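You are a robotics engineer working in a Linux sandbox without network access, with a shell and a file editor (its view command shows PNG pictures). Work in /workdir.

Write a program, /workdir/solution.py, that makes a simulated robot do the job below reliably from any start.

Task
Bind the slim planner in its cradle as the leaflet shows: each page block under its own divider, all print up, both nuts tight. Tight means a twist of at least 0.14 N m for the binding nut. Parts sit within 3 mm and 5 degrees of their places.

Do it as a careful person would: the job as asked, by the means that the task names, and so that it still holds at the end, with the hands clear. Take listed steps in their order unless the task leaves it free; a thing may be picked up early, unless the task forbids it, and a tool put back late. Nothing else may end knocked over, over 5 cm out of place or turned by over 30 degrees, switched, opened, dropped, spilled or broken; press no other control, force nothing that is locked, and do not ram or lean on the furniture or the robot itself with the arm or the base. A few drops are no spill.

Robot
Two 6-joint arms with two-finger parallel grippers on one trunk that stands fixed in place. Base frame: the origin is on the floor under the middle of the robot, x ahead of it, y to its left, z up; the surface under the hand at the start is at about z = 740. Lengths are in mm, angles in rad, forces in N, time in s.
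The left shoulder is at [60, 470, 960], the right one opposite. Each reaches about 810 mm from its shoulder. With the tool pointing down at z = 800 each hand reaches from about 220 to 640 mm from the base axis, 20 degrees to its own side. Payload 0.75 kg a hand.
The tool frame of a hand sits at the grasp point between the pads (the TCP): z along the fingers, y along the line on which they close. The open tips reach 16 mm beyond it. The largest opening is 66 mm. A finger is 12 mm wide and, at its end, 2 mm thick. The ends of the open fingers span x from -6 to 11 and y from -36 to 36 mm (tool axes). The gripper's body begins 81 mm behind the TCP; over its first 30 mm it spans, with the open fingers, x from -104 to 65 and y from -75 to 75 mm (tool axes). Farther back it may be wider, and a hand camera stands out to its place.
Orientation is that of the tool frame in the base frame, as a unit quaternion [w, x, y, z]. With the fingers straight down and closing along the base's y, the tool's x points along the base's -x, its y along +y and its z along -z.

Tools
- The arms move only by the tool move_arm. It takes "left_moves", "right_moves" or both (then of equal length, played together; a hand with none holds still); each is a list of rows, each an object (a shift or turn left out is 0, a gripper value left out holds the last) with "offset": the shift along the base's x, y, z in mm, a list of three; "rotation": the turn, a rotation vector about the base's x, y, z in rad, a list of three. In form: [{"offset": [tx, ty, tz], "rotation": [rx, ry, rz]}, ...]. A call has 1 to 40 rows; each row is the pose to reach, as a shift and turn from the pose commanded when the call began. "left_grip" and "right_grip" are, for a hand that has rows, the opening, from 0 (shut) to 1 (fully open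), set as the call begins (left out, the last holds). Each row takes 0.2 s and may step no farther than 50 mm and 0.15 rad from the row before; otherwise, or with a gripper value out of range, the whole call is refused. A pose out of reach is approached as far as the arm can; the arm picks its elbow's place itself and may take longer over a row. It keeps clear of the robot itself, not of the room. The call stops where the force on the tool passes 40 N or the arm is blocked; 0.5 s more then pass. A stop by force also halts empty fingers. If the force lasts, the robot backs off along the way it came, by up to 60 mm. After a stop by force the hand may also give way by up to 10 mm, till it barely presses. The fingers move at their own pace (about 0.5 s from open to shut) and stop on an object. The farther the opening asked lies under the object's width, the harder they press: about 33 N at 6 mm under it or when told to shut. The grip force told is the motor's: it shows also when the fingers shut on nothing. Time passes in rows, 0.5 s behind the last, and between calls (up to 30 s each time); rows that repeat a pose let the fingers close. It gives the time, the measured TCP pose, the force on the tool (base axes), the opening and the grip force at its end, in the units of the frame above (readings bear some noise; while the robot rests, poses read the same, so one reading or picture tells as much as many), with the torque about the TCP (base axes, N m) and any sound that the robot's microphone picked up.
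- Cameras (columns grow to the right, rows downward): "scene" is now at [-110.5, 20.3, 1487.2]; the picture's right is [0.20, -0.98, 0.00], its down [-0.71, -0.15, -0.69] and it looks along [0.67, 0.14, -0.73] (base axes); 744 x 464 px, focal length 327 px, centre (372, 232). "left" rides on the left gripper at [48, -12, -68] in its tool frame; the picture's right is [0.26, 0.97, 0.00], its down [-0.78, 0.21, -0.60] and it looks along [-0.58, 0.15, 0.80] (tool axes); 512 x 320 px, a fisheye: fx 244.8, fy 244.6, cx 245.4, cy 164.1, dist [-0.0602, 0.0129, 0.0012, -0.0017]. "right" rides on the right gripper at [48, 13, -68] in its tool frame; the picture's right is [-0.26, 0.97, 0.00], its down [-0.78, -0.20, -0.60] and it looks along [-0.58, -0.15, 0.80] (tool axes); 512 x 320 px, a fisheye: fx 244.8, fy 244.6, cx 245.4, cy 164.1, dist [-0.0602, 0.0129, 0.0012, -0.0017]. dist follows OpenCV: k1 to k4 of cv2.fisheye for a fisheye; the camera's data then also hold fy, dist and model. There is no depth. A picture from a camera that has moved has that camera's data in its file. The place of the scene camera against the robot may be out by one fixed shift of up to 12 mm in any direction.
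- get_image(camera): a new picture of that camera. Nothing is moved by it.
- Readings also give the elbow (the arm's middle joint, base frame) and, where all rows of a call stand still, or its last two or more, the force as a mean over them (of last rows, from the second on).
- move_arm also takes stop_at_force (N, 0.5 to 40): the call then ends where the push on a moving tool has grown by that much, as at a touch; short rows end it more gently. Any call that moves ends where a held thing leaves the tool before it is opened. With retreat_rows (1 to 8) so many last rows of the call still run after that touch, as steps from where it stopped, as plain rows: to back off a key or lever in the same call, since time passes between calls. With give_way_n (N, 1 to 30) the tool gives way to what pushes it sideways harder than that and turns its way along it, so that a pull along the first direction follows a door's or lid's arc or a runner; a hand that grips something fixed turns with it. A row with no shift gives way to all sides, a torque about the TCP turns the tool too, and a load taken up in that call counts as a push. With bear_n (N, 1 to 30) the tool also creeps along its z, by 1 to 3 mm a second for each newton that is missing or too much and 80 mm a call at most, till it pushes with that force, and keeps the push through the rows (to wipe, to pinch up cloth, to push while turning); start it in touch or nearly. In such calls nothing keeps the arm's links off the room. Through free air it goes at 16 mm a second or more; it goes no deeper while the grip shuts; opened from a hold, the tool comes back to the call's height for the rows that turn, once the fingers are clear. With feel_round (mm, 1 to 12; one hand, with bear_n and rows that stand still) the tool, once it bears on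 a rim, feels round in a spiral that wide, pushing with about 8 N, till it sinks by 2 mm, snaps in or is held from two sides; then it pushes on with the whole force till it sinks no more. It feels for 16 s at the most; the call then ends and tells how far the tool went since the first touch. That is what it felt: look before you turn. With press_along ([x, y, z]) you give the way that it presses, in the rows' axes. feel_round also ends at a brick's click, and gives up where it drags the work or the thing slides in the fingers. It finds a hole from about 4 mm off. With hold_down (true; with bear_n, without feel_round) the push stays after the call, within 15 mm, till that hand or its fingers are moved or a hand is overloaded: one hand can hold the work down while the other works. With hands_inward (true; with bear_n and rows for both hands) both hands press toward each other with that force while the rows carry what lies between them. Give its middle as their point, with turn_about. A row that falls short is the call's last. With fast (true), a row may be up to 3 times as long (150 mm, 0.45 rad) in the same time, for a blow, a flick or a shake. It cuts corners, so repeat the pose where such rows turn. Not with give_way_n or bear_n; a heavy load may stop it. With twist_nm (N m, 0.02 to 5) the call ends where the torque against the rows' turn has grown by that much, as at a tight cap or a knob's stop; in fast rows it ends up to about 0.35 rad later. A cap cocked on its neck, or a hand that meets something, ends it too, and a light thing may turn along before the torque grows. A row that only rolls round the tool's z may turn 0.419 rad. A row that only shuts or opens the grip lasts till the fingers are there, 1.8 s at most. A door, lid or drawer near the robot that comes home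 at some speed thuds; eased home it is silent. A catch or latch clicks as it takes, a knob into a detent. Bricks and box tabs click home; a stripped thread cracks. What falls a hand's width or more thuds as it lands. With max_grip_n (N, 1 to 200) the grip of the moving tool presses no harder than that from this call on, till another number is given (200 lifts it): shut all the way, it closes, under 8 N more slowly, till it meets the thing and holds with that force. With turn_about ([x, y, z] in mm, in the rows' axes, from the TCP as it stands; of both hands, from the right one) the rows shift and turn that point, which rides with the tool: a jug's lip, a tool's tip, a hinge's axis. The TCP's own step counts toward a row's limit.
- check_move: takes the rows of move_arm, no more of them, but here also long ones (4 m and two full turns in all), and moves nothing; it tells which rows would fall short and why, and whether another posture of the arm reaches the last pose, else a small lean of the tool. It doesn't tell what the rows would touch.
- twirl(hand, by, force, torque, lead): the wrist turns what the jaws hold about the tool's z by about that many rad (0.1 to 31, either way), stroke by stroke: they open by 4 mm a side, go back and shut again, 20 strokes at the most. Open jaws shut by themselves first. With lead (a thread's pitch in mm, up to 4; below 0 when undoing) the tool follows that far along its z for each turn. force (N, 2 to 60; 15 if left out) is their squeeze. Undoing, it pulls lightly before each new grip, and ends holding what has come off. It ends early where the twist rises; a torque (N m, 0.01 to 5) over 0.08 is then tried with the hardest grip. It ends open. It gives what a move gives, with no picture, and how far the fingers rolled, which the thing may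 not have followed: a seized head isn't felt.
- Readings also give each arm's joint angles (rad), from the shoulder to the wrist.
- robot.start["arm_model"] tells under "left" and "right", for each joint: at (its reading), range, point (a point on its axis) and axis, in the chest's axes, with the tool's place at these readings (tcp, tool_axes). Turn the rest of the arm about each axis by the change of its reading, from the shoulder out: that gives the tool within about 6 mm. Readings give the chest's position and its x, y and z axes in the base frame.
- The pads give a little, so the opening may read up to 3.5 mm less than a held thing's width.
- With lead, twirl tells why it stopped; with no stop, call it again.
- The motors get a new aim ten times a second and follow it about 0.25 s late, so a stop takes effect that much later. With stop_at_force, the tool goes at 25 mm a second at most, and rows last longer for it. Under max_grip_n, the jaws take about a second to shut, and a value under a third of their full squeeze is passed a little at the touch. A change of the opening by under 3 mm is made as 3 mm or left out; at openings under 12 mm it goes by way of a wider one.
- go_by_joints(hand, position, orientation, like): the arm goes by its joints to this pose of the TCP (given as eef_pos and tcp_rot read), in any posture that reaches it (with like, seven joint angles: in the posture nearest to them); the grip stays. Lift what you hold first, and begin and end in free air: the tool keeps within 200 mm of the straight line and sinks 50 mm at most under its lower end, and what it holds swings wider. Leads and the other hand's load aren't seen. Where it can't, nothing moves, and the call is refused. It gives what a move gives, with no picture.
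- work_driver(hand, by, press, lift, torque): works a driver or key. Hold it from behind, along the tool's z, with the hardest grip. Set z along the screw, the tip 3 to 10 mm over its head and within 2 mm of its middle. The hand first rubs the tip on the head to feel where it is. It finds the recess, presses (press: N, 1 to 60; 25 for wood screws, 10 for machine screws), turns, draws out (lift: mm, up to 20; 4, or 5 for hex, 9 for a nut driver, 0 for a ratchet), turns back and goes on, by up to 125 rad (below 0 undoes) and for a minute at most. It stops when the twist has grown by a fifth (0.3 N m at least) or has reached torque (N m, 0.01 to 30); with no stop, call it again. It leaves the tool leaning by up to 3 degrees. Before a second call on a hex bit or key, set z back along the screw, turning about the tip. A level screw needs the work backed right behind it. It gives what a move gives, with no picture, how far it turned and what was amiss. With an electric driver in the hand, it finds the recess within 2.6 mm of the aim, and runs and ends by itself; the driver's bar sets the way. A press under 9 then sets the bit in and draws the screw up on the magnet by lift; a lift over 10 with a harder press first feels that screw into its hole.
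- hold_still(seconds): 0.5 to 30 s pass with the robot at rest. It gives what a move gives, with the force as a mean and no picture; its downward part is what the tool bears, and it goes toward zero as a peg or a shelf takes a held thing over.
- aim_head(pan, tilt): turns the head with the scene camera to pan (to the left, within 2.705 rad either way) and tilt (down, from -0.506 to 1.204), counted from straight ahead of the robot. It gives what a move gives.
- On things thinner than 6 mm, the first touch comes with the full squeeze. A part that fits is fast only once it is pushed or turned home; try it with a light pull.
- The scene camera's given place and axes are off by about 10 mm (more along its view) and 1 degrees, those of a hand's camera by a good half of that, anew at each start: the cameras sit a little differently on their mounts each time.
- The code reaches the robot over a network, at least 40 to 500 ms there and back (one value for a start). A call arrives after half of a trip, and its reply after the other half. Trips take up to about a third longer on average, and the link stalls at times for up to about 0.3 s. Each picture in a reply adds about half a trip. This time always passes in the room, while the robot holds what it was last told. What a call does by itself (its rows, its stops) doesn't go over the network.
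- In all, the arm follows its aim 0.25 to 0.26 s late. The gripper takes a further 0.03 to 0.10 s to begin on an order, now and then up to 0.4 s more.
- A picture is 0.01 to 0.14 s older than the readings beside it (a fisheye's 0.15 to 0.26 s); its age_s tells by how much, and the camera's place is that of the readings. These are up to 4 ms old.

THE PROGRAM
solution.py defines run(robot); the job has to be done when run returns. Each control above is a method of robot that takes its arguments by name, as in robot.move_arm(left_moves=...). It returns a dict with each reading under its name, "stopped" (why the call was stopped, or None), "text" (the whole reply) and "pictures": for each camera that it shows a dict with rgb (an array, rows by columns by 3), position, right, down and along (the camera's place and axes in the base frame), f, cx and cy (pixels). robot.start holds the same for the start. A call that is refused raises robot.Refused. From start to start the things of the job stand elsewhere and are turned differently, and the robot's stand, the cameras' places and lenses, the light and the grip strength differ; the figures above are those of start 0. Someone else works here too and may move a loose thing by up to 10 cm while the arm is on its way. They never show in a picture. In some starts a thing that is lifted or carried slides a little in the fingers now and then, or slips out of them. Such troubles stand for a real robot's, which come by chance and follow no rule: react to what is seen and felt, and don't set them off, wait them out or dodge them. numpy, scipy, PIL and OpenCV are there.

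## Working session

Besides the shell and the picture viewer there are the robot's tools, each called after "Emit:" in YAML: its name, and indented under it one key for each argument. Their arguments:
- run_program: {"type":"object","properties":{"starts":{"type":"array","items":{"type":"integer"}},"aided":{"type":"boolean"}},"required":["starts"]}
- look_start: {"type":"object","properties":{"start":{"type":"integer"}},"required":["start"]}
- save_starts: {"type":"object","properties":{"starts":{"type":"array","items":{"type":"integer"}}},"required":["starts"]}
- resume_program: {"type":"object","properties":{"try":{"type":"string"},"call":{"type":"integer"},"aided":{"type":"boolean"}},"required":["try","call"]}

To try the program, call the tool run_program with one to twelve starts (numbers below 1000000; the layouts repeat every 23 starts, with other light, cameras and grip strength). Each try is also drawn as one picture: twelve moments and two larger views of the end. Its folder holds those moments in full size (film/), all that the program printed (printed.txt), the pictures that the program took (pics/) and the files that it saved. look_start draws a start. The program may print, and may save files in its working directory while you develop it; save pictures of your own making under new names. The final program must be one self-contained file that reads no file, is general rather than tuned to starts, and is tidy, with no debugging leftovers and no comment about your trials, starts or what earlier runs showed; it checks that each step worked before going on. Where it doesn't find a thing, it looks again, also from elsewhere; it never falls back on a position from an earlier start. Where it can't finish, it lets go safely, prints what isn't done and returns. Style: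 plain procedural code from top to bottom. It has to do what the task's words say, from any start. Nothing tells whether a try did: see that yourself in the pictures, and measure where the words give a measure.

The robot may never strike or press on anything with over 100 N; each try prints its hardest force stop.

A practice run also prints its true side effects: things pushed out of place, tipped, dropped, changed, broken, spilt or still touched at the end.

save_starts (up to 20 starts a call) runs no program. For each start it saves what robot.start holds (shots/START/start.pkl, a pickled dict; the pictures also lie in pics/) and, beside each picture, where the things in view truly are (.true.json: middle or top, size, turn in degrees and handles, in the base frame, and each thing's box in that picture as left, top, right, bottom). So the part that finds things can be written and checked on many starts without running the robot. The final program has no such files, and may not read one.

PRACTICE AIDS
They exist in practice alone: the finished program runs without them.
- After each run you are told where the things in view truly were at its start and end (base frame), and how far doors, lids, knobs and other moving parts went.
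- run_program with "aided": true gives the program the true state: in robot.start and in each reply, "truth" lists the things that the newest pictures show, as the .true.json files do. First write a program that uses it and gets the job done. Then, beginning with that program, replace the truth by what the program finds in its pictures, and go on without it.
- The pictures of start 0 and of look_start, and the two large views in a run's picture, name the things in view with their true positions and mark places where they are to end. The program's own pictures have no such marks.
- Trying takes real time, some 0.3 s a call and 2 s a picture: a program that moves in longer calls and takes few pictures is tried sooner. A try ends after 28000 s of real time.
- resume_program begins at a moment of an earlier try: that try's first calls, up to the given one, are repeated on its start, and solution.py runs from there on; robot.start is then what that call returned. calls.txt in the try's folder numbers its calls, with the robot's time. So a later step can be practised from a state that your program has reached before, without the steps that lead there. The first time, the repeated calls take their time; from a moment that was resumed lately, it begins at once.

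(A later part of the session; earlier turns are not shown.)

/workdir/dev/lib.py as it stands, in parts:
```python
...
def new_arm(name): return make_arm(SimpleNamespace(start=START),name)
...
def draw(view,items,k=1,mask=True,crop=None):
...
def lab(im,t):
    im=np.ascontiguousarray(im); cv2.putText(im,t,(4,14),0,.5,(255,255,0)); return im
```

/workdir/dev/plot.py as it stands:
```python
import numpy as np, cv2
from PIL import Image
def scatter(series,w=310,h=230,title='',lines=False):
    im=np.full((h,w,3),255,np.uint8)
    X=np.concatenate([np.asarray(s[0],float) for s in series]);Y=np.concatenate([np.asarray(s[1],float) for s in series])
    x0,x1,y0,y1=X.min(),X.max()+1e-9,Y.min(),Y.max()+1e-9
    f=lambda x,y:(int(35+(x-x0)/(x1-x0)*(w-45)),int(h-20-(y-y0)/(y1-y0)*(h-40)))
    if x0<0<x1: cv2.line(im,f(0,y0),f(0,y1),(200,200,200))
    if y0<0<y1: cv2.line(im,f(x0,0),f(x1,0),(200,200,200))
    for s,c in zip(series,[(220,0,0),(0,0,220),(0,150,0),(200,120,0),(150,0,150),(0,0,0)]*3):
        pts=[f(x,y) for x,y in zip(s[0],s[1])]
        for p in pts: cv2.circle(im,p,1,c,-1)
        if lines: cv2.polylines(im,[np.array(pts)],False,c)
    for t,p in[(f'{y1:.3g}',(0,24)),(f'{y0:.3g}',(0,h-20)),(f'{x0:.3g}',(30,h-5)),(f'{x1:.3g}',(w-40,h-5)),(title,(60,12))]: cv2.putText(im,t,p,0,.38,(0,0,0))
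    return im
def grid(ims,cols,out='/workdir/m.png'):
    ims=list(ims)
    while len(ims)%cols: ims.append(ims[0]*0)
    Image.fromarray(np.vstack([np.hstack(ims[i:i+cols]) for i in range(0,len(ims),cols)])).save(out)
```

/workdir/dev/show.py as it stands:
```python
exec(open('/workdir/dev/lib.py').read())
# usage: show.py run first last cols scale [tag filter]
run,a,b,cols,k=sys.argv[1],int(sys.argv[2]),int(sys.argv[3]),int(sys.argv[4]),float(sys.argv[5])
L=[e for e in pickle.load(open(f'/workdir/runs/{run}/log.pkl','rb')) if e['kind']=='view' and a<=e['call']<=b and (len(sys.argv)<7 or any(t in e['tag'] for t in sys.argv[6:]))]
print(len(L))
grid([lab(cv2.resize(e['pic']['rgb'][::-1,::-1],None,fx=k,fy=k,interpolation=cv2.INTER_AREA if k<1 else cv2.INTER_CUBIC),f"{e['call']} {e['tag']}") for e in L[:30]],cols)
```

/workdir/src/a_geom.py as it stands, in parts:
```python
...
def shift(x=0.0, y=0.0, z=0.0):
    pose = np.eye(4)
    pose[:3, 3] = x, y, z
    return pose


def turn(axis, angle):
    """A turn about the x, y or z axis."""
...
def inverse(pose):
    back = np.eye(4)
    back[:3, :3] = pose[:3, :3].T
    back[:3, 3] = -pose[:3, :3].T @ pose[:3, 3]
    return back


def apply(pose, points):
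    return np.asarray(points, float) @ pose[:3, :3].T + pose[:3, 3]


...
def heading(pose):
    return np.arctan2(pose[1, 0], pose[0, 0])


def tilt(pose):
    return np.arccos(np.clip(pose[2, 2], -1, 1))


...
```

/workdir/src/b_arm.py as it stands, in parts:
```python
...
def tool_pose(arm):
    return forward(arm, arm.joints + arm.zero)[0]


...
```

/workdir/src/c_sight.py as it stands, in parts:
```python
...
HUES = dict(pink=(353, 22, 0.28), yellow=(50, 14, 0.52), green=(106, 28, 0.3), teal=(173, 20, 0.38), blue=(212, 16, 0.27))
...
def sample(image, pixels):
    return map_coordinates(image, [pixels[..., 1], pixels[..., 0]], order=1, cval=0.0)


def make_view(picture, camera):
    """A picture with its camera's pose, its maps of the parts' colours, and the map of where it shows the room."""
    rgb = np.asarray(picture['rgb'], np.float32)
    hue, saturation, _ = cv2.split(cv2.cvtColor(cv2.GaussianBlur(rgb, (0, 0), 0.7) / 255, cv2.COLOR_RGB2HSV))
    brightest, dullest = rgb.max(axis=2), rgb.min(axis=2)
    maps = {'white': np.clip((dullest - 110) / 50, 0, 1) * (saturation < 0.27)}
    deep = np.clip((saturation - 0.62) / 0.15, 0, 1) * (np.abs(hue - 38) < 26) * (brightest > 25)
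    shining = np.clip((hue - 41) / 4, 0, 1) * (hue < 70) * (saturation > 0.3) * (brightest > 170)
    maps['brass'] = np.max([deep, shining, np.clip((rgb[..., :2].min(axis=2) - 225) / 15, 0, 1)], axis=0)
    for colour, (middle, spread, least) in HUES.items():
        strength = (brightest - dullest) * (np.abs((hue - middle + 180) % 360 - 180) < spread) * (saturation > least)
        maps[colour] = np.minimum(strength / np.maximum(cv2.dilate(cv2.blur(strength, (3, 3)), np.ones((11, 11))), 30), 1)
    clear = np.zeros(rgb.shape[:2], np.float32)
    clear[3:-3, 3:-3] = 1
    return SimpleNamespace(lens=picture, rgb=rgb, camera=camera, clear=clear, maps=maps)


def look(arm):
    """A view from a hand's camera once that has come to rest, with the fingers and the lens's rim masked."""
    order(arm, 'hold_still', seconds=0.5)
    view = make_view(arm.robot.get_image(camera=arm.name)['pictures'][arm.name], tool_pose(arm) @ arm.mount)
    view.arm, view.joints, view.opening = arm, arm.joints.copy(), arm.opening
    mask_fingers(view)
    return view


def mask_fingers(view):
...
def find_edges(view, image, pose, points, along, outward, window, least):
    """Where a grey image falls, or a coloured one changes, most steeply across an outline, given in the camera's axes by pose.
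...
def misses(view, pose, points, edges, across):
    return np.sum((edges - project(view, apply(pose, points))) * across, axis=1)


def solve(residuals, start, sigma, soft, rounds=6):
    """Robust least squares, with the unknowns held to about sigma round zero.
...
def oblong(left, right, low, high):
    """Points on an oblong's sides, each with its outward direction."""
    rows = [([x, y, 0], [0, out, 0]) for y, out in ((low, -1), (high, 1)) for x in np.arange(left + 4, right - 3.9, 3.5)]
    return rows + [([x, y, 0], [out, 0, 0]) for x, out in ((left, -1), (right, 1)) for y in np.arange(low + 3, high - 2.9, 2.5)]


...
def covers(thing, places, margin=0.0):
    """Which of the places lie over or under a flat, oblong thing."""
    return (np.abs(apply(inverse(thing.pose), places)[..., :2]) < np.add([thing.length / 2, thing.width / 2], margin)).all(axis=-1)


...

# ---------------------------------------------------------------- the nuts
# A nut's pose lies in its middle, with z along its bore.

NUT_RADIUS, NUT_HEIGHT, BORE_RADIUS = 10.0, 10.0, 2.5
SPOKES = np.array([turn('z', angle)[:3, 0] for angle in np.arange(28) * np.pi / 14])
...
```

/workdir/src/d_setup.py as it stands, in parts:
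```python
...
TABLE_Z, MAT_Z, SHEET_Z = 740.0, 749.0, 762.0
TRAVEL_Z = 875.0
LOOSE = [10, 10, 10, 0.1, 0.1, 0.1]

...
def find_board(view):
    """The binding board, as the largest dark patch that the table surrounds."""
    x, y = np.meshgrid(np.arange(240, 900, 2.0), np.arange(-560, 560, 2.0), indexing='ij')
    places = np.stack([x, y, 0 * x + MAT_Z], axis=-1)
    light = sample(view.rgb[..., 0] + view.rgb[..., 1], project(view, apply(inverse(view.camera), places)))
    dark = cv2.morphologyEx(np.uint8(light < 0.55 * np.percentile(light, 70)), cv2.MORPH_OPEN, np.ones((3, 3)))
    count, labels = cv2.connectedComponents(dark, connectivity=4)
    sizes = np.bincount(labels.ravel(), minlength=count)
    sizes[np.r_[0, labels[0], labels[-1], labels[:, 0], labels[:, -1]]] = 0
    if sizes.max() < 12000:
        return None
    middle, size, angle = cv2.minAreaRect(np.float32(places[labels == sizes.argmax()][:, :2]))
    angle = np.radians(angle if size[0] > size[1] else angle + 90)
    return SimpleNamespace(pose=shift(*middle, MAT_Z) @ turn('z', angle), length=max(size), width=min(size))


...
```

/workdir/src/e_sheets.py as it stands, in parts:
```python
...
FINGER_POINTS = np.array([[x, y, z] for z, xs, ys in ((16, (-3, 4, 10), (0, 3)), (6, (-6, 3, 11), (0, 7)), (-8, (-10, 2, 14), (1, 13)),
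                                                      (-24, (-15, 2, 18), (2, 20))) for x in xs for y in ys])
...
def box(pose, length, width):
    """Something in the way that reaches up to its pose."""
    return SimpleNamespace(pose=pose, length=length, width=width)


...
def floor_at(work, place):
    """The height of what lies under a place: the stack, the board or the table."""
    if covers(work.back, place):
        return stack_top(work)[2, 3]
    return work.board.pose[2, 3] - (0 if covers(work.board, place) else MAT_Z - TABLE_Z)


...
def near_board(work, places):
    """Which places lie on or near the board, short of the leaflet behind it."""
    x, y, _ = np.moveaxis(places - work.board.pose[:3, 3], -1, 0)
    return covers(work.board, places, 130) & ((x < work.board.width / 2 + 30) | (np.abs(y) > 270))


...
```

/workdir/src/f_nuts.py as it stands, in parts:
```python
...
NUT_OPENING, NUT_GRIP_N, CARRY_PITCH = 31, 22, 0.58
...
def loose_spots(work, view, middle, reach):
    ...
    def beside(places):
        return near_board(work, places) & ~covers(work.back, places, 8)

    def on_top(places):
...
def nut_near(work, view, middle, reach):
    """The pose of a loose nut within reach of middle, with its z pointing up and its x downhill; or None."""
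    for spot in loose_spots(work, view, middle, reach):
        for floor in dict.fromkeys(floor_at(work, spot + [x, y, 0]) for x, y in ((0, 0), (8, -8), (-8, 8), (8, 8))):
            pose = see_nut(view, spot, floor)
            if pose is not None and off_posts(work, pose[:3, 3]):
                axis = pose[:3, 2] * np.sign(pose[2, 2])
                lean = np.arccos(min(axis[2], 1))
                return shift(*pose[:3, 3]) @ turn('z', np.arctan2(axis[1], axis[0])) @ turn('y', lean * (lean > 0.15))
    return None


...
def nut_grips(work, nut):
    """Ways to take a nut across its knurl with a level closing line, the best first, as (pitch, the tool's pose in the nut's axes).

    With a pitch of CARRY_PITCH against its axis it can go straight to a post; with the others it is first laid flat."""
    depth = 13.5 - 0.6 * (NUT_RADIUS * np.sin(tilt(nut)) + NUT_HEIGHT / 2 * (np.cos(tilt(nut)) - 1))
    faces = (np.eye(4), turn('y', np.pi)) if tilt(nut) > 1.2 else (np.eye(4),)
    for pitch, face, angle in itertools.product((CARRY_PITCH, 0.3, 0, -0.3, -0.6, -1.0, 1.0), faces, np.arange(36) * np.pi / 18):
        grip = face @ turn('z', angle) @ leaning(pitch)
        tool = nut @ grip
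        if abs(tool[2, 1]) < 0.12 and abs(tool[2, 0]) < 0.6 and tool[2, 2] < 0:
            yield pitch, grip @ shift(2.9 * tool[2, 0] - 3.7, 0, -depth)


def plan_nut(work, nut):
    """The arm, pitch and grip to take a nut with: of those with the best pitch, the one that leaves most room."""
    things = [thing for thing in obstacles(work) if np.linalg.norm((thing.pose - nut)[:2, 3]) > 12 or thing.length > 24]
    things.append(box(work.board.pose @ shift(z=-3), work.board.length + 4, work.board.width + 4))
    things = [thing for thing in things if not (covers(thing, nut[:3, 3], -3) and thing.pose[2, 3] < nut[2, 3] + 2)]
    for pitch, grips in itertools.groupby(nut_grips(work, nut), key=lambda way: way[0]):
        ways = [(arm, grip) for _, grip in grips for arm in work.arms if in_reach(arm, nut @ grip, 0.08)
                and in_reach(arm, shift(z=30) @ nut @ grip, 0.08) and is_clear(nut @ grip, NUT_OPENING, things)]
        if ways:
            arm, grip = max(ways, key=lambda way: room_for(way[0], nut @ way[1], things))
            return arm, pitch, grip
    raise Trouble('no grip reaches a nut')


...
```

```bash
cd /workdir; ls runs/035_start6; cat > dev/t22.py <<'E'
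exec(open('/workdir/dev/lib.py').read())
import json
w,_=pickle.load(open('runs/035_start6/state_714.pkl','rb'))
print(w.board.pose[:3,3],np.degrees(heading(w.board.pose)),w.board.length,w.board.width)
for a in w.arms: print(a.name,a.zero,a.shoulder)
for s in range(20):
    T=json.load(open(glob.glob(f'shots/{s}/*scene*.true.json')[0] if glob.glob(f'shots/{s}/*scene*.true.json') else glob.glob(f'shots/{s}/pics/*scene*.true.json')[0]))
    T=T if isinstance(T,list) else T.get('things',T)
    print(s,[ {k:v for k,v in t.items() if k in('centre','tilt','yaw','size')} for t in T if 'nut' in t['name']])
print([t for t in T if 'board' in t['name']])
E
python3 dev/t22.py
```

```text
calls.txt
film
film.png
log.pkl
moves.pkl
pics
printed.txt
solution.py
state_130.pkl
state_176.pkl
state_225.pkl
state_309.pkl
state_355.pkl
state_396.pkl
state_434.pkl
state_502.pkl
state_539.pkl
state_605.pkl
state_714.pkl
[522.8   -1.93 749.84] 88.81064605712892 764.8387451171875 294.8776550292969
left [ 0.02  0.   -0.   -0.04  0.02 -0.08] [ 59.9 470.  959.9]
right [ 0.01 -0.    0.   -0.05  0.02  0.  ] [  59.9 -470.   959.9]
0 [{'centre': [674.0, -305.0, 754.0], 'size': [20.0, 20.0, 10.0], 'yaw': 144.0, 'tilt': 0}, {'centre': [579.0, -237.0, 754.0], 'size': [20.0, 20.0, 10.0], 'yaw': -172.0, 'tilt': 0}]
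1 [{'centre': [690.0, -309.0, 745.0], 'size': [20.0, 20.0, 10.0], 'yaw': 85.0, 'tilt': 0}, {'centre': [519.0, -358.0, 754.0], 'size': [20.0, 20.0, 10.0], 'yaw': 116.0, 'tilt': 0}]
2 [{'centre': [648.0, -253.0, 754.0], 'size': [20.0, 20.0, 10.0], 'yaw': 8.0, 'tilt': 0}]
3 [{'centre': [628.0, -333.0, 754.0], 'size': [20.0, 20.0, 10.0], 'yaw': 126.0, 'tilt': 0}]
4 [{'centre': [685.0, -305.0, 745.0], 'size': [20.0, 20.0, 10.0], 'yaw': -14.0, 'tilt': 0}, {'centre': [645.0, -360.0, 754.0], 'size': [20.0, 20.0, 10.0], 'yaw': 16.0, 'tilt': 0}]
5 [{'centre': [668.0, -295.0, 754.0], 'size': [20.0, 20.0, 10.0], 'yaw': -22.0, 'tilt': 0}, {'centre': [593.0, -393.0, 745.0], 'size': [20.0, 20.0, 10.0], 'yaw': 144.0, 'tilt': 0}]
6 [{'centre': [653.0, -390.0, 749.0], 'size': [20.0, 20.0, 10.0], 'yaw': 95.0, 'tilt': 29}, {'centre': [494.0, -394.0, 749.0], 'size': [20.0, 20.0, 10.0], 'yaw': 5.0, 'tilt': 90}]
7 [{'centre': [594.0, -236.0, 754.0], 'size': [20.0, 20.0, 10.0], 'yaw': -164.0, 'tilt': 0}, {'centre': [584.0, -325.0, 754.0], 'size': [20.0, 20.0, 10.0], 'yaw': 124.0, 'tilt': 0}]
8 [{'centre': [579.0, -235.0, 754.0], 'size': [20.0, 20.0, 10.0], 'yaw': -85.0, 'tilt': 0}, {'centre': [503.0, -372.0, 754.0], 'size': [20.0, 20.0, 10.0], 'yaw': -102.0, 'tilt': 0}]
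9 [{'centre': [645.0, -298.0, 754.0], 'size': [20.0, 20.0, 10.0], 'yaw': 48.0, 'tilt': 0}, {'centre': [528.0, -362.0, 754.0], 'size': [20.0, 20.0, 10.0], 'yaw': -156.0, 'tilt': 0}]
10 [{'centre': [587.0, -226.0, 754.0], 'size': [20.0, 20.0, 10.0], 'yaw': -59.0, 'tilt': 0}, {'centre': [514.0, -360.0, 754.0], 'size': [20.0, 20.0, 10.0], 'yaw': 106.0, 'tilt': 0}]
11 [{'centre': [466.0, -395.0, 745.0], 'size': [20.0, 20.0, 10.0], 'yaw': -78.0, 'tilt': 0}, {'centre': [588.0, -394.0, 745.0], 'size': [20.0, 20.0, 10.0], 'yaw': 9.0, 'tilt': 0}]
12 [{'centre': [599.0, -395.0, 745.0], 'size': [20.0, 20.0, 10.0], 'yaw': 58.0, 'tilt': 0}, {'centre': [502.0, -374.0, 754.0], 'size': [20.0, 20.0, 10.0], 'yaw': -118.0, 'tilt': 0}]
13 [{'centre': [686.0, -229.0, 749.0], 'size': [20.0, 20.0, 10.0], 'yaw': 90.0, 'tilt': 90}, {'centre': [474.0, -364.0, 754.0], 'size': [20.0, 20.0, 10.0], 'yaw': -173.0, 'tilt': 0}]
14 [{'centre': [624.0, -370.0, 754.0], 'size': [20.0, 20.0, 10.0], 'yaw': 63.0, 'tilt': 0}, {'centre': [578.0, -393.0, 745.0], 'size': [20.0, 20.0, 10.0], 'yaw': -103.0, 'tilt': 0}]
15 [{'centre': [641.0, -285.0, 754.0], 'size': [20.0, 20.0, 10.0], 'yaw': 50.0, 'tilt': 0}, {'centre': [481.0, -392.0, 749.0], 'size': [20.0, 20.0, 10.0], 'yaw': 1.0, 'tilt': 90}]
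16 [{'centre': [517.0, -365.0, 754.0], 'size': [20.0, 20.0, 10.0], 'yaw': -26.0, 'tilt': 0}, {'centre': [590.0, -321.0, 754.0], 'size': [20.0, 20.0, 10.0], 'yaw': 114.0, 'tilt': 0}]
17 [{'centre': [603.0, -240.0, 754.0], 'size': [20.0, 20.0, 10.0], 'yaw': -130.0, 'tilt': 0}, {'centre': [581.0, -368.0, 754.0], 'size': [20.0, 20.0, 10.0], 'yaw': 169.0, 'tilt': 0}]
18 [{'centre': [665.0, -245.0, 754.0], 'size': [20.0, 20.0, 10.0], 'yaw': 103.0, 'tilt': 0}, {'centre': [501.0, -374.0, 754.0], 'size': [20.0, 20.0, 10.0], 'yaw': -111.0, 'tilt': 0}]
19 [{'centre': [659.0, -318.0, 754.0], 'size': [20.0, 20.0, 10.0], 'yaw': 86.0, 'tilt': 0}, {'centre': [562.0, -392.0, 749.0], 'size': [20.0, 20.0, 10.0], 'yaw': 4.0, 'tilt': 90}]
[{'name': 'binding board', 'centre': [525.0, 0.0, 753.0], 'size': [760.0, 300.0, 27.0], 'yaw': -90.0, 'tilt': 0, 'foot_top_z': [740.0, 767.0], 'box': [206, 225, 492, 329]}]
```

```bash
cd /workdir; python3 - <<'E'
import json,glob
for s in (2,3):
    for f in glob.glob(f'shots/{s}/**/*.true.json',recursive=True):
        T=json.load(open(f)); T=T if isinstance(T,list) else T.get('things',T)
        print(s,f,[ {k:v for k,v in t.items() if k in('centre','tilt','yaw')} for t in T if 'nut' in t['name']])
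E
cat > dev/t23.py <<'E'
exec(open('/workdir/dev/lib.py').read())
w,_=pickle.load(open('runs/035_start6/state_714.pkl','rb'))
w.nuts=[]
w.board.pose=shift(525,0,749)@turn('z',np.pi/2); w.board.length,w.board.width=760,300
cases={'6e':((494,-394,749.8),90,90),'15e':((481,-392,749.8),90,90),'19e':((562,-392,749.8),94,90),'13e':((686,-229,749.8),0,90),
 '6l':((653,-390,749),-90,29),'far lean':((685,-300,749),0,29),'1f':((690,-309,745),0,0),'4f':((685,-305,745),0,0),'5f':((593,-393,745),0,0),'11f':((466,-395,745),0,0),'14f':((578,-393,745),0,0),
 '0':((674,-305,754),0,0),'4b':((645,-360,754),0,0),'roll':((580,-391,749.8),0,90),'roll2':((686,-300,749.8),90,90),'roll3':((560,-400,749.8),45,90),'top':((560,-300,759),45,90)}
rng=np.random.default_rng(0)
for k,(p,yaw,t) in cases.items():
    out=[]
    for d in ((0,0),(-3,3),(3,-3),(-5,5)):
        nut=shift(p[0]+d[0],p[1]+d[1],p[2])@turn('z',np.radians(yaw))@turn('y',np.radians(t))
        t0=time.time()
        try:
            arm,pitch,grip=plan_nut(w,nut); tool=nut@grip
            P=apply(tool,np.r_[FINGER_POINTS+[0,15.5,0],(FINGER_POINTS+[0,15.5,0])*[1,-1,1]])
            out.append(f"{arm.name[0]} p{pitch:5.2f} h{np.degrees(heading(tool)):5.0f} lean{180-np.degrees(tilt(tool)):3.0f} low {P[:,2].min():.1f} n{inverse(grip)[[0,2],3].round(1)}")
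        except Trouble as e: out.append('FAIL'.ljust(40))
    print(k.ljust(9),' | '.join(out),round(time.time()-t0,2))
E
python3 dev/t23.py
```

```text
2 shots/2/pics/000_scene.true.json [{'centre': [648.0, -253.0, 754.0], 'yaw': 8.0, 'tilt': 0}]
2 shots/2/pics/000_right.true.json [{'centre': [648.0, -253.0, 754.0], 'yaw': 8.0, 'tilt': 0}]
2 shots/2/pics/000_left.true.json [{'centre': [648.0, -253.0, 754.0], 'yaw': 8.0, 'tilt': 0}]
3 shots/3/pics/000_scene.true.json [{'centre': [628.0, -333.0, 754.0], 'yaw': 126.0, 'tilt': 0}]
3 shots/3/pics/000_right.true.json [{'centre': [628.0, -333.0, 754.0], 'yaw': 126.0, 'tilt': 0}]
3 shots/3/pics/000_left.true.json [{'centre': [628.0, -333.0, 754.0], 'yaw': 126.0, 'tilt': 0}]
6e        r p-1.00 h  -90 lean 33 low 742.4 n[ 2.1 10.5] | r p-1.00 h  -90 lean 33 low 742.4 n[ 2.1 10.5] | r p-1.00 h  -90 lean 33 low 742.4 n[ 2.1 10.5] | r p-1.00 h   90 lean 33 low 742.4 n[ 2.1 10.5] 0.02
15e       r p-1.00 h  -90 lean 33 low 742.4 n[ 2.1 10.5] | r p-1.00 h   90 lean 33 low 742.4 n[ 2.1 10.5] | r p-1.00 h  -90 lean 33 low 742.4 n[ 2.1 10.5] | r p-1.00 h   90 lean 33 low 742.4 n[ 2.1 10.5] 0.02
19e       r p-1.00 h   94 lean 33 low 742.4 n[ 2.1 10.5] | r p-1.00 h   94 lean 33 low 742.4 n[ 2.1 10.5] | r p-1.00 h   94 lean 33 low 742.4 n[ 2.1 10.5] | r p-1.00 h   94 lean 33 low 742.4 n[ 2.1 10.5] 0.02
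13e       r p-1.00 h    0 lean 33 low 742.4 n[ 2.1 10.5] | r p-1.00 h    0 lean 33 low 742.4 n[ 2.1 10.5] | r p-1.00 h    0 lean 33 low 742.4 n[ 2.1 10.5] | r p-1.00 h    0 lean 33 low 742.4 n[ 2.1 10.5] 0.01
6l        r p 0.30 h  -80 lean 12 low 741.4 n[ 4.3 11. ] | FAIL                                     | r p 0.58 h  -82 lean  7 low 741.9 n[ 3.5 11. ] | FAIL                                     0.01
far lean  r p-1.00 h  180 lean 28 low 742.2 n[ 5.1 11. ] | r p-1.00 h  180 lean 28 low 742.2 n[ 5.1 11. ] | r p-1.00 h  180 lean 28 low 742.2 n[ 5.1 11. ] | r p-1.00 h  180 lean 28 low 742.2 n[ 5.1 11. ] 0.01
1f        r p 0.58 h    0 lean 33 low 740.1 n[ 2.1 13.5] | r p 0.58 h    0 lean 33 low 740.1 n[ 2.1 13.5] | r p 0.58 h    0 lean 33 low 740.1 n[ 2.1 13.5] | r p 0.58 h    0 lean 33 low 740.1 n[ 2.1 13.5] 0.02
4f        r p 0.58 h    0 lean 33 low 740.1 n[ 2.1 13.5] | r p 0.58 h    0 lean 33 low 740.1 n[ 2.1 13.5] | r p 0.58 h    0 lean 33 low 740.1 n[ 2.1 13.5] | FAIL                                     0.02
5f        r p 0.58 h   90 lean 33 low 740.1 n[ 2.1 13.5] | r p 0.58 h   90 lean 33 low 740.1 n[ 2.1 13.5] | r p 0.58 h   80 lean 33 low 740.1 n[ 2.1 13.5] | r p 0.58 h   90 lean 33 low 740.1 n[ 2.1 13.5] 0.02
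11f       r p 0.58 h  -90 lean 33 low 740.1 n[ 2.1 13.5] | r p 0.58 h  -90 lean 33 low 740.1 n[ 2.1 13.5] | r p 0.58 h -100 lean 33 low 740.1 n[ 2.1 13.5] | r p 0.58 h  -90 lean 33 low 740.1 n[ 2.1 13.5] 0.05
14f       r p 0.58 h   90 lean 33 low 740.1 n[ 2.1 13.5] | r p 0.58 h   90 lean 33 low 740.1 n[ 2.1 13.5] | r p 0.58 h   80 lean 33 low 740.1 n[ 2.1 13.5] | r p 0.58 h   90 lean 33 low 740.1 n[ 2.1 13.5] 0.02
0         r p 0.58 h    0 lean 33 low 749.1 n[ 2.1 13.5] | r p 0.58 h    0 lean 33 low 749.1 n[ 2.1 13.5] | r p 0.58 h    0 lean 33 low 749.1 n[ 2.1 13.5] | r p 0.58 h    0 lean 33 low 749.1 n[ 2.1 13.5] 0.05
4b        r p 0.58 h  -20 lean 33 low 749.1 n[ 2.1 13.5] | r p 0.58 h  -20 lean 33 low 749.1 n[ 2.1 13.5] | r p 0.58 h  -20 lean 33 low 749.1 n[ 2.1 13.5] | r p 0.58 h  -20 lean 33 low 749.1 n[ 2.1 13.5] 0.07
roll      FAIL                                     | FAIL                                     | FAIL                                     | FAIL                                     0.01
roll2     FAIL                                     | FAIL                                     | FAIL                                     | FAIL                                     0.01
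roll3     r p-1.00 h   45 lean 33 low 742.4 n[ 2.1 10.5] | r p-1.00 h   45 lean 33 low 742.4 n[ 2.1 10.5] | r p-1.00 h   45 lean 33 low 742.4 n[ 2.1 10.5] | FAIL                                     0.01
top       r p-1.00 h   45 lean 33 low 751.6 n[ 2.1 10.5] | r p-1.00 h   45 lean 33 low 751.6 n[ 2.1 10.5] | r p-1.00 h   45 lean 33 low 751.6 n[ 2.1 10.5] | r p-1.00 h   45 lean 33 low 751.6 n[ 2.1 10.5] 0.01
```

```bash
cd /workdir; ls runs; cat > dev/t24.py <<'E'
exec(open('/workdir/dev/lib.py').read())
import json
for s in range(0,20,1):
    st=pickle.load(open(f'shots/{s}/start.pkl','rb')); pic=st['pictures']['scene']
    T=json.load(open(f'shots/{s}/pics/000_scene.true.json')); T=T if isinstance(T,list) else T.get('things',T)
    cam=shift(*pic['position']); cam[:3,:3]=Rotation.from_matrix(np.c_[pic['right'],pic['down'],pic['along']]).as_matrix()
    v=make_view(pic,cam); b=find_board(v)
    if b is None: print(s,None); continue
    print(s,b.pose[:2,3],round(np.degrees(heading(b.pose))%180,1),round(b.length),round(b.width))
E
python3 dev/t24.py; python3 dev/show.py 035_start6 700 760 3 1
```

```text
002_start1
003_start0
004_start0
005_start0
006_start1
007_start0
007_start1
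009_start0
009_start1
009_start2
009_start3
009_start6
010_start0
011_start0
012_start0
013_start0
014_start1
014_start13
014_start2
014_start3
014_start6
015_start0
016_start0
017_start0
018_start0
019_start0
020_start0
021_start0
022_start0
023_start0
024_start0
025_start0
026_start0
027_start0
028_start0
029_start0
030_start0
031_start0
032_start0
033_start0
034_start1
034_start6
035_start6
0 None
1 None
2 None
3 None
4 None
5 None
6 None
7 None
8 None
9 None
10 None
11 None
12 None
13 None
14 None
15 None
16 None
17 None
18 None
19 None
9
```

View /workdir/m.png

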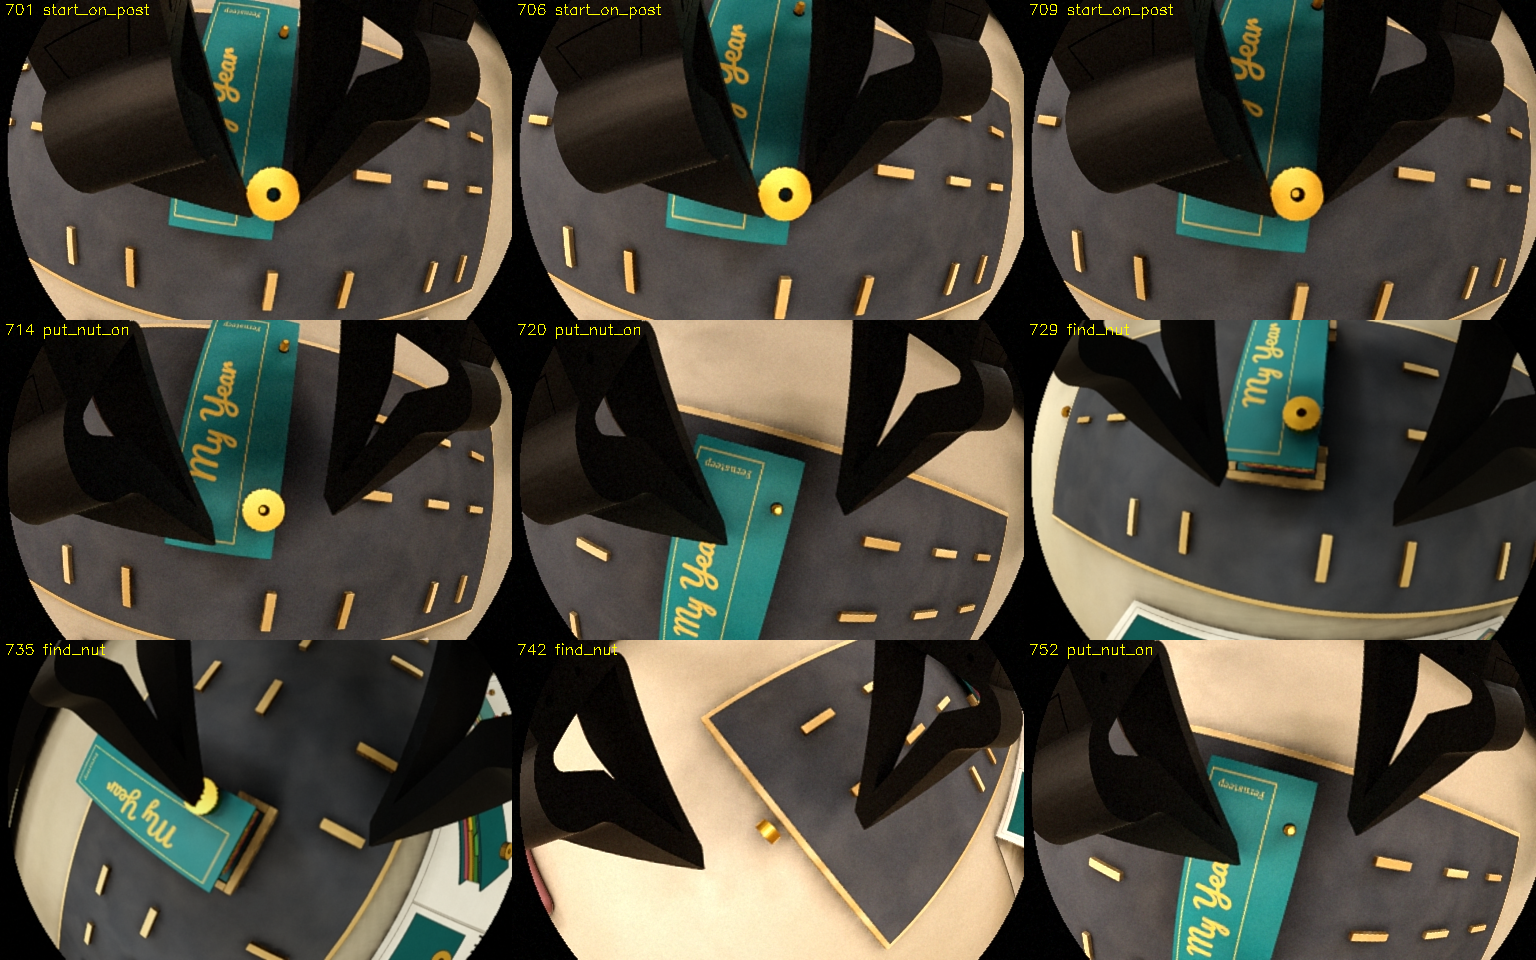

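```bash
cd /workdir; python3 - <<'E'
import re
p='src/c_sight.py'; s=open(p).read()
old=s[s.index('def make_view'):s.index('def look(arm)')]
new='''def make_view(picture, camera):
    """A picture with its camera's pose, its maps of the parts' colours, and the map of where it shows the room."""
    rgb = np.asarray(picture['rgb'], np.float32)
    hue, saturation, _ = cv2.split(cv2.cvtColor(cv2.GaussianBlur(rgb, (0, 0), 0.7) / 255, cv2.COLOR_RGB2HSV))
    brightest, dullest = rgb.max(axis=2), rgb.min(axis=2)
    maps = {'white': np.clip((dullest - 110) / 50, 0, 1) * (saturation < 0.27)}
    deep = np.clip((saturation - 0.62) / 0.15, 0, 1) * (np.abs(hue - 38) < 26) * (brightest > 25)
    shining = np.clip((hue - 41) / 4, 0, 1) * (hue < 70) * (saturation > 0.3) * (brightest > 170)
    maps['brass'] = np.max([deep, shining, np.clip((rgb[..., :2].min(axis=2) - 225) / 15, 0, 1)], axis=0)
    for colour, (middle, spread, least) in HUES.items():
        strength = (brightest - dullest) * (np.abs((hue - middle + 180) % 360 - 180) < spread) * (saturation > least)
        maps[colour] = np.minimum(strength / np.maximum(cv2.dilate(cv2.blur(strength, (3, 3)), np.ones((11, 11))), 30), 1)
    clear = np.zeros(rgb.shape[:2], np.float32)
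    clear[3:-3, 3:-3] = 1
    return SimpleNamespace(lens=picture, rgb=rgb, camera=camera, clear=clear, maps=maps)


'''
s=s.replace(old,new)
s=s.replace('''

# ---------------------------------------------------------------- the nuts
''','''

def see_mat(view, mat):
    """Shifts and stretches the outline of the board's dark mat to where it is seen close by."""
    points, outward = np.array(oblong(-mat.length / 2, mat.length / 2, -mat.width / 2, mat.width / 2)).transpose(1, 0, 2)
    start, change = inverse(view.camera) @ mat.pose, np.zeros(3)
    for window in (20, 8, 3):
        pose = start @ shift(*change[:2]) @ turn('z', change[2])
        pixels, across, found = find_edges(view, -view.rgb[..., 0], pose, points, np.cross(outward, [0, 0, 1]), outward, window, 12)
        used = found & (sample(view.clear, pixels) > 0.99) & (np.linalg.norm(apply(pose, points), axis=1) < 230)

        def residuals(three):
            return misses(view, start @ shift(*three[:2]) @ turn('z', three[2]), points[used], pixels[used], across[used]) / 1.5

        change, _, _ = solve(residuals, change, [4, 4, 0.01], window / 8)
    mat.pose = mat.pose @ shift(*change[:2]) @ turn('z', change[2])


# ---------------------------------------------------------------- the nuts
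''')
open(p,'w').write(s)
E
cat > dev/t25.py <<'E'
exec(open('/workdir/dev/lib.py').read())
import copy
w,_=pickle.load(open('runs/035_start6/state_714.pkl','rb'))
L=pickle.load(open('runs/035_start6/log.pkl','rb'))
def view_of(e):
    arm=new_arm(e['arm']); arm.zero,arm.mount,arm.joints,arm.opening=e['zero'],e['mount'],e['joints'],e['opening']
    v=make_view(e['pic'],tool_pose(arm)@arm.mount); v.arm,v.joints,v.opening,v.tag,v.call=arm,e['joints'],e['opening'],e['tag'],e['call']; mask_fingers(v); return v
ims=[]
for e in L:
    if e['kind']=='view' and e['call']>610 and e['tag'] in('find_nut','approach_nut'):
        v=view_of(e); b=copy.deepcopy(w.board); see_mat(v,b)
        pts=np.array(oblong(-b.length/2,b.length/2,-b.width/2,b.width/2))[:,0]
        c=apply(b.pose,[[x*b.length/2,y*b.width/2,0] for x in(-1,1) for y in(-1,1)])[:,:2]
        print(e['call'],e['tag'],c.round(1).tolist())
        ims.append(lab(draw(v,[(apply(w.board.pose,pts),(255,0,0)),(apply(b.pose,pts),(0,255,0))],k=1.5,mask=False),str(e['call'])))
grid(ims[:2]+ims[-4:],2)
E
python3 dev/t25.py
```

```text
619 find_nut [[664.3, -375.6], [369.5, -373.9], [668.8, 389.2], [373.9, 390.9]]
638 find_nut [[664.2, -375.8], [369.3, -373.8], [669.5, 389.0], [374.6, 391.1]]
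645 approach_nut [[664.0, -375.5], [369.1, -375.1], [665.1, 389.3], [370.3, 389.8]]
649 approach_nut [[664.1, -375.5], [369.3, -374.9], [665.7, 389.3], [370.9, 389.9]]
682 find_nut [[662.2, -386.8], [367.4, -381.8], [675.2, 378.0], [380.4, 383.0]]
686 approach_nut [[663.5, -376.6], [368.6, -374.3], [669.4, 388.2], [374.6, 390.5]]
690 approach_nut [[663.2, -376.4], [368.3, -373.9], [669.8, 388.4], [374.9, 391.0]]
729 find_nut [[662.6, -385.2], [367.7, -383.4], [667.3, 379.6], [372.4, 381.4]]
735 find_nut [[660.2, -386.1], [365.3, -382.4], [669.8, 378.7], [374.9, 382.4]]
742 find_nut [[671.0, -376.0], [376.2, -374.8], [674.2, 388.8], [379.3, 390.0]]
761 find_nut [[663.5, -385.1], [368.7, -383.5], [667.6, 379.7], [372.7, 381.3]]
768 find_nut [[659.9, -386.1], [365.1, -382.4], [669.4, 378.7], [374.5, 382.3]]
776 find_nut [[671.0, -375.9], [376.1, -374.9], [673.5, 388.9], [378.6, 389.9]]
795 find_nut [[663.6, -384.9], [368.7, -383.8], [666.5, 379.9], [371.6, 381.1]]
802 find_nut [[659.5, -386.2], [364.7, -382.3], [669.5, 378.6], [374.6, 382.4]]
810 find_nut [[671.3, -375.5], [376.5, -374.6], [673.8, 389.3], [378.9, 390.3]]
```

View /workdir/m.png

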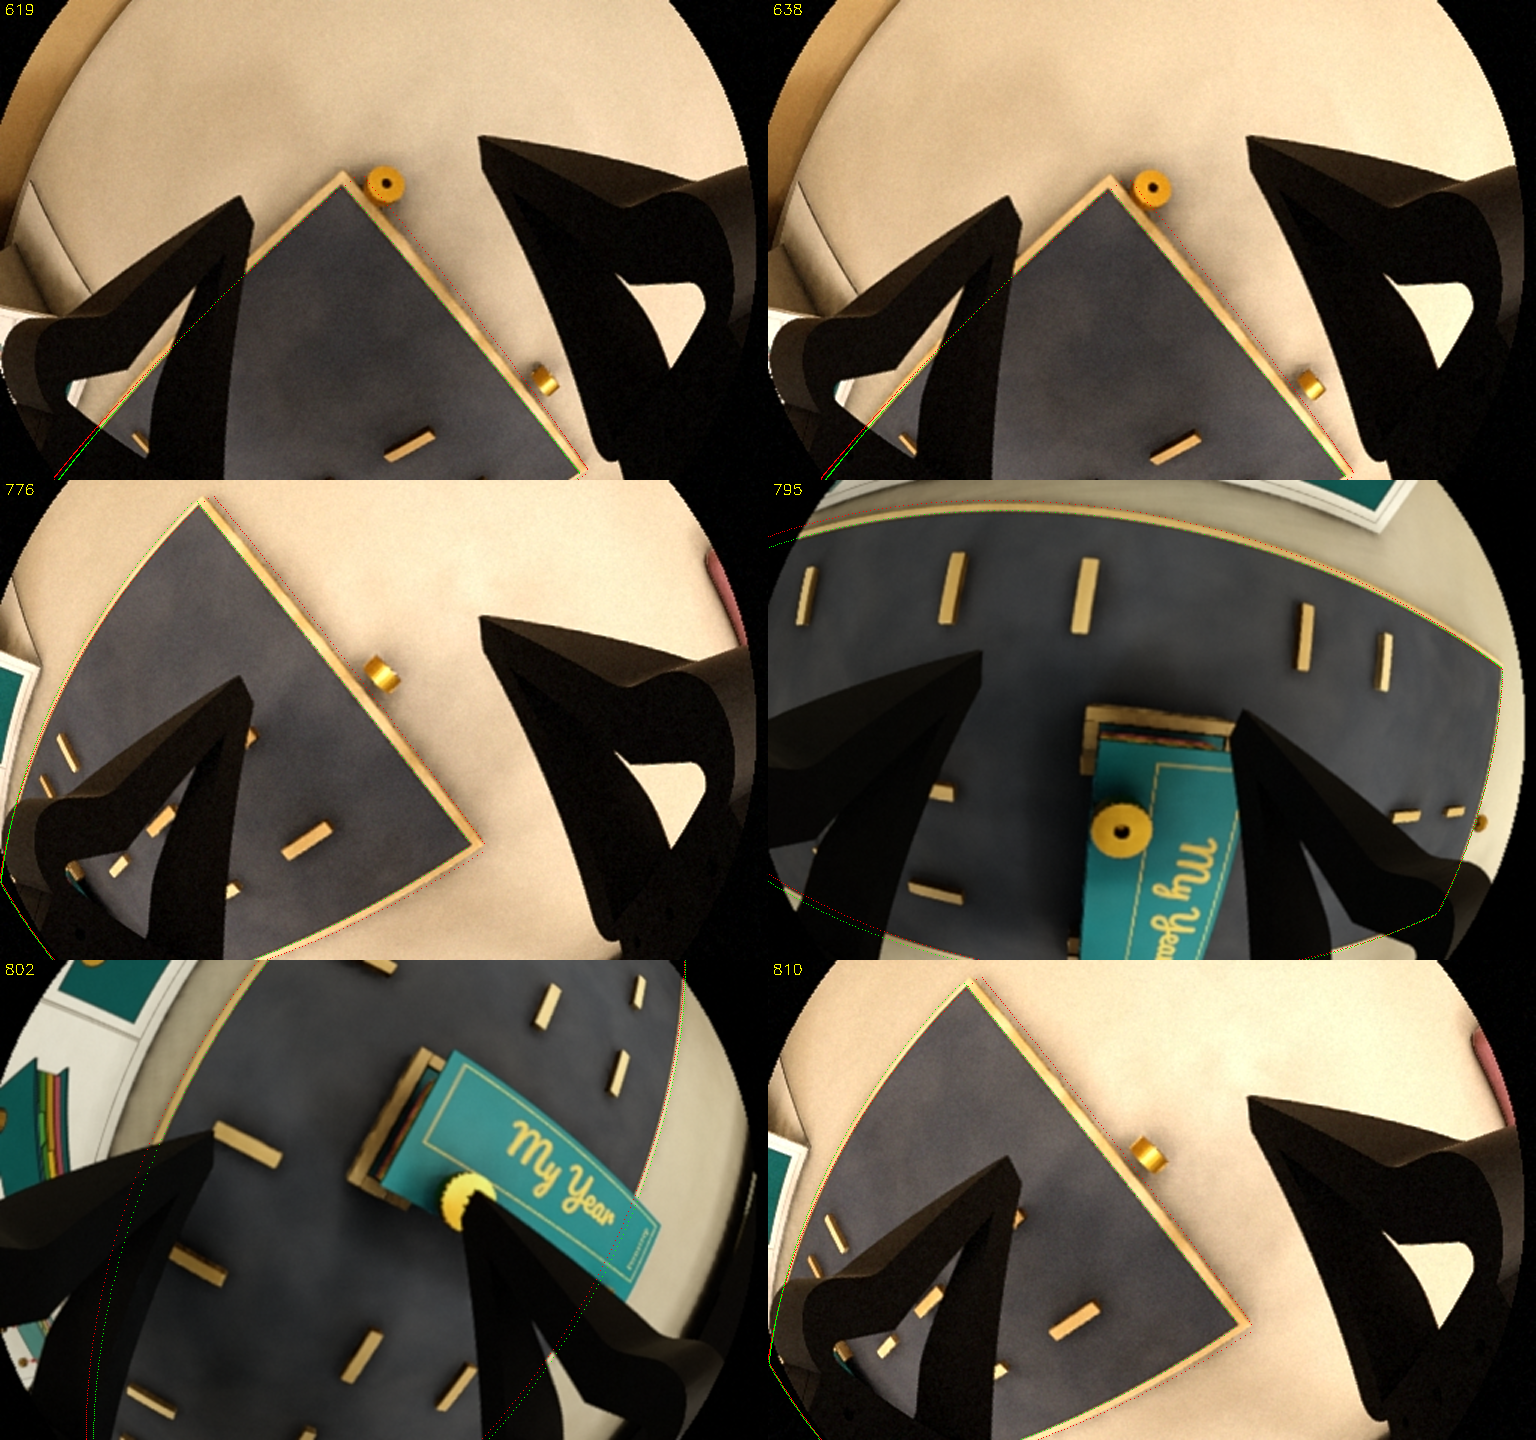

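```bash
cd /workdir; python3 - <<'E'
p='src/c_sight.py'; s=open(p).read()
s=s.replace('"""Shifts and stretches the outline of the board\'s dark mat to where it is seen close by."""','"""Brings the pose of the board\'s dark mat up to date from those of its edges that a view shows close by."""')
open(p,'w').write(s)
p='src/d_setup.py'; s=open(p).read()
s=s.replace('''TRAVEL_Z = 875.0
''','''MAT_LENGTH, MAT_WIDTH, BOARD_RIM = 750.0, 290.0, 5.0
TRAVEL_Z = 875.0
''')
s=s.replace('''"""The binding board, as the largest dark patch that the table surrounds."""''','''"""The binding board's mat, as the largest dark patch that the table surrounds."""''')
s=s.replace('''    return SimpleNamespace(pose=shift(*middle, MAT_Z) @ turn('z', angle), length=max(size), width=min(size))''','''    return SimpleNamespace(pose=shift(*middle, MAT_Z) @ turn('z', angle), length=MAT_LENGTH, width=MAT_WIDTH)''')
open(p,'w').write(s)
p='src/e_sheets.py'; s=open(p).read()
s=s.replace("(0 if covers(work.board, place) else MAT_Z - TABLE_Z)","(0 if covers(work.board, place, BOARD_RIM) else MAT_Z - TABLE_Z)")
open(p,'w').write(s)
p='src/f_nuts.py'; s=open(p).read()
s=s.replace('''        return near_board(work, places) & ~covers(work.back, places, 8)
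''','''        rays = (view.camera[:3, 3] - places) / (view.camera[2, 3] - places[..., 2:])
        return near_board(work, places) & ~np.any([covers(work.back, places + height * rays, 8) for height in (0, 30, 60)], axis=0)
''')
s=s.replace('''    """The pose of a loose nut within reach of middle, with its z pointing up and its x downhill; or None."""
''','''    """The pose of a loose nut within reach of middle, with its z pointing up and its x downhill; or None."""
    see_mat(view, work.board)
''')
s=s.replace('''        if abs(tool[2, 1]) < 0.12 and abs(tool[2, 0]) < 0.6 and tool[2, 2] < 0:
            yield pitch, grip @ shift(2.9 * tool[2, 0] - 3.7, 0, -depth)''','''        if abs(tool[2, 1]) < 0.12 and abs(tool[2, 0]) < 0.6 and tool[2, 2] < 0:
            for aside in (0,) if pitch == CARRY_PITCH else (0, 2.5, -2.5):
                yield pitch, grip @ shift(2.9 * tool[2, 0] - 3.7 + aside, 0, abs(aside * tool[2, 0]) * -0.8 - depth)''')
s=s.replace("box(work.board.pose @ shift(z=-3), work.board.length + 4, work.board.width + 4)","box(work.board.pose @ shift(z=-1), MAT_LENGTH + 2 * BOARD_RIM, MAT_WIDTH + 2 * BOARD_RIM)")
open(p,'w').write(s)
E
sed -i 's/w.board.length,w.board.width=760,300/w.board.length,w.board.width=750,290/; s/((0,0),(-3,3),(3,-3),(-5,5))/((0,0),(-1.5,1.5),(3,-3),(-3,3))/' dev/t23.py; python3 dev/t23.py
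python3 - <<'E'
import pickle
M=pickle.load(open('/workdir/runs/033_start0/moves.pkl','rb'))
t=None
for m in M[20:45]:
    r=m['reply']; print(m['call'],m['tag'],r['time_s'],None if t is None else round(r['time_s']-t,2),r['left_grip_width'],r['right_grip_width']); t=r['time_s']
E
sed -n 690,715p runs/033_start0/calls.txt | cut -c1-220
```

```text
6e        r p-1.00 h  -90 lean 33 low 742.0 n[ 4.6 11.6] | r p-1.00 h  -90 lean 33 low 742.0 n[ 4.6 11.6] | r p-1.00 h  -90 lean 33 low 742.0 n[ 4.6 11.6] | r p-1.00 h  -90 lean 33 low 742.4 n[ 2.1 10.5] 0.04
15e       r p-1.00 h  -90 lean 33 low 742.0 n[ 4.6 11.6] | r p-1.00 h  -90 lean 33 low 742.4 n[ 2.1 10.5] | r p-1.00 h  -90 lean 33 low 742.0 n[ 4.6 11.6] | r p-1.00 h  -90 lean 33 low 742.4 n[ 2.1 10.5] 0.04
19e       r p-1.00 h   94 lean 33 low 744.7 n[-0.4 11.6] | r p-1.00 h   94 lean 33 low 744.7 n[-0.4 11.6] | r p-1.00 h   94 lean 33 low 744.7 n[-0.4 11.6] | r p-1.00 h   94 lean 33 low 744.7 n[-0.4 11.6] 0.04
13e       r p-1.00 h    0 lean 33 low 742.4 n[ 2.1 10.5] | r p-1.00 h    0 lean 33 low 742.4 n[ 2.1 10.5] | r p-1.00 h    0 lean 33 low 742.0 n[ 4.6 11.6] | r p-1.00 h    0 lean 33 low 744.7 n[-0.4 11.6] 0.02
6l        r p 0.58 h  -82 lean  7 low 741.9 n[ 3.5 11. ] | r p-0.60 h   98 lean  8 low 742.3 n[ 6.5 11.2] | r p 0.58 h  -82 lean  7 low 741.9 n[ 3.5 11. ] | r p-0.60 h   98 lean  8 low 742.3 n[ 6.5 11.2] 0.02
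far lean  r p-1.00 h  180 lean 28 low 742.2 n[ 5.1 11. ] | r p-1.00 h  180 lean 28 low 744.3 n[ 7.6 11.9] | r p-1.00 h -174 lean 29 low 740.7 n[ 5.1 11. ] | r p-1.00 h  180 lean 28 low 742.2 n[ 5.1 11. ] 0.04
1f        r p 0.58 h    0 lean 33 low 740.1 n[ 2.1 13.5] | r p 0.58 h    0 lean 33 low 740.1 n[ 2.1 13.5] | r p 0.58 h    0 lean 33 low 740.1 n[ 2.1 13.5] | r p 0.58 h    0 lean 33 low 740.1 n[ 2.1 13.5] 0.01
4f        r p 0.30 h    0 lean 17 low 742.2 n[ 0.3 14.1] | r p 0.30 h    0 lean 17 low 742.2 n[ 0.3 14.1] | r p 0.58 h    0 lean 33 low 740.1 n[ 2.1 13.5] | r p 0.30 h    0 lean 17 low 742.2 n[ 0.3 14.1] 0.02
5f        r p 0.58 h   90 lean 33 low 740.1 n[ 2.1 13.5] | r p 0.58 h   90 lean 33 low 740.1 n[ 2.1 13.5] | r p 0.58 h   90 lean 33 low 740.1 n[ 2.1 13.5] | r p 0.58 h   90 lean 33 low 740.1 n[ 2.1 13.5] 0.02
11f       r p 0.58 h   90 lean 33 low 740.1 n[ 2.1 13.5] | r p 0.58 h   90 lean 33 low 740.1 n[ 2.1 13.5] | r p 0.58 h  -90 lean 33 low 740.1 n[ 2.1 13.5] | r p 0.58 h   90 lean 33 low 740.1 n[ 2.1 13.5] 0.03
14f       r p 0.58 h   90 lean 33 low 740.1 n[ 2.1 13.5] | r p 0.58 h   90 lean 33 low 740.1 n[ 2.1 13.5] | r p 0.58 h   90 lean 33 low 740.1 n[ 2.1 13.5] | r p 0.58 h   90 lean 33 low 740.1 n[ 2.1 13.5] 0.02
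0         r p 0.58 h    0 lean 33 low 749.1 n[ 2.1 13.5] | r p 0.58 h    0 lean 33 low 749.1 n[ 2.1 13.5] | r p 0.58 h    0 lean 33 low 749.1 n[ 2.1 13.5] | r p 0.58 h    0 lean 33 low 749.1 n[ 2.1 13.5] 0.05
4b        r p 0.58 h  -20 lean 33 low 749.1 n[ 2.1 13.5] | r p 0.58 h  -20 lean 33 low 749.1 n[ 2.1 13.5] | r p 0.58 h  -20 lean 33 low 749.1 n[ 2.1 13.5] | r p 0.58 h  -20 lean 33 low 749.1 n[ 2.1 13.5] 0.07
roll      FAIL                                     | FAIL                                     | FAIL                                     | FAIL                                     0.01
roll2     FAIL                                     | FAIL                                     | FAIL                                     | FAIL                                     0.01
roll3     r p-1.00 h   45 lean 33 low 744.7 n[-0.4 11.6] | r p-1.00 h   45 lean 33 low 744.7 n[-0.4 11.6] | r p-1.00 h   45 lean 33 low 744.7 n[-0.4 11.6] | r p-1.00 h   45 lean 33 low 744.7 n[-0.4 11.6] 0.02
top       r p-1.00 h   45 lean 33 low 753.9 n[-0.4 11.6] | r p-1.00 h   45 lean 33 low 753.9 n[-0.4 11.6] | r p-1.00 h   45 lean 33 low 753.9 n[-0.4 11.6] | r p-1.00 h   45 lean 33 low 753.9 n[-0.4 11.6] 0.02
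690 984.6 s move_arm
691 987.4 s move_arm
692 988.7 s move_arm
693 993.0 s move_arm
694 994.2 s move_arm
695 995.4 s move_arm
696 996.6 s move_arm
697 998.5 s move_arm
698 1001.3 s move_arm
699 1004.1 s move_arm
700 1005.5 s move_arm
701 1009.8 s move_arm
702 1011.0 s hold_still
703 1011.4 s get_image
704 1012.9 s move_arm
705 1014.1 s move_arm
706 1015.3 s move_arm
707 1017.1 s move_arm
708 1019.9 s move_arm
709 1022.7 s move_arm
710 1024.1 s move_arm
711 1028.2 s move_arm
712 1029.4 s move_arm
713 1031.3 s move_arm
714 1034.1 s move_arm
715 1036.9 s move_armTraceback (most recent call last):
  File "<stdin>", line 2, in <module>
FileNotFoundError: [Errno 2] No such file or directory: '/workdir/runs/033_start0/moves.pkl'
```

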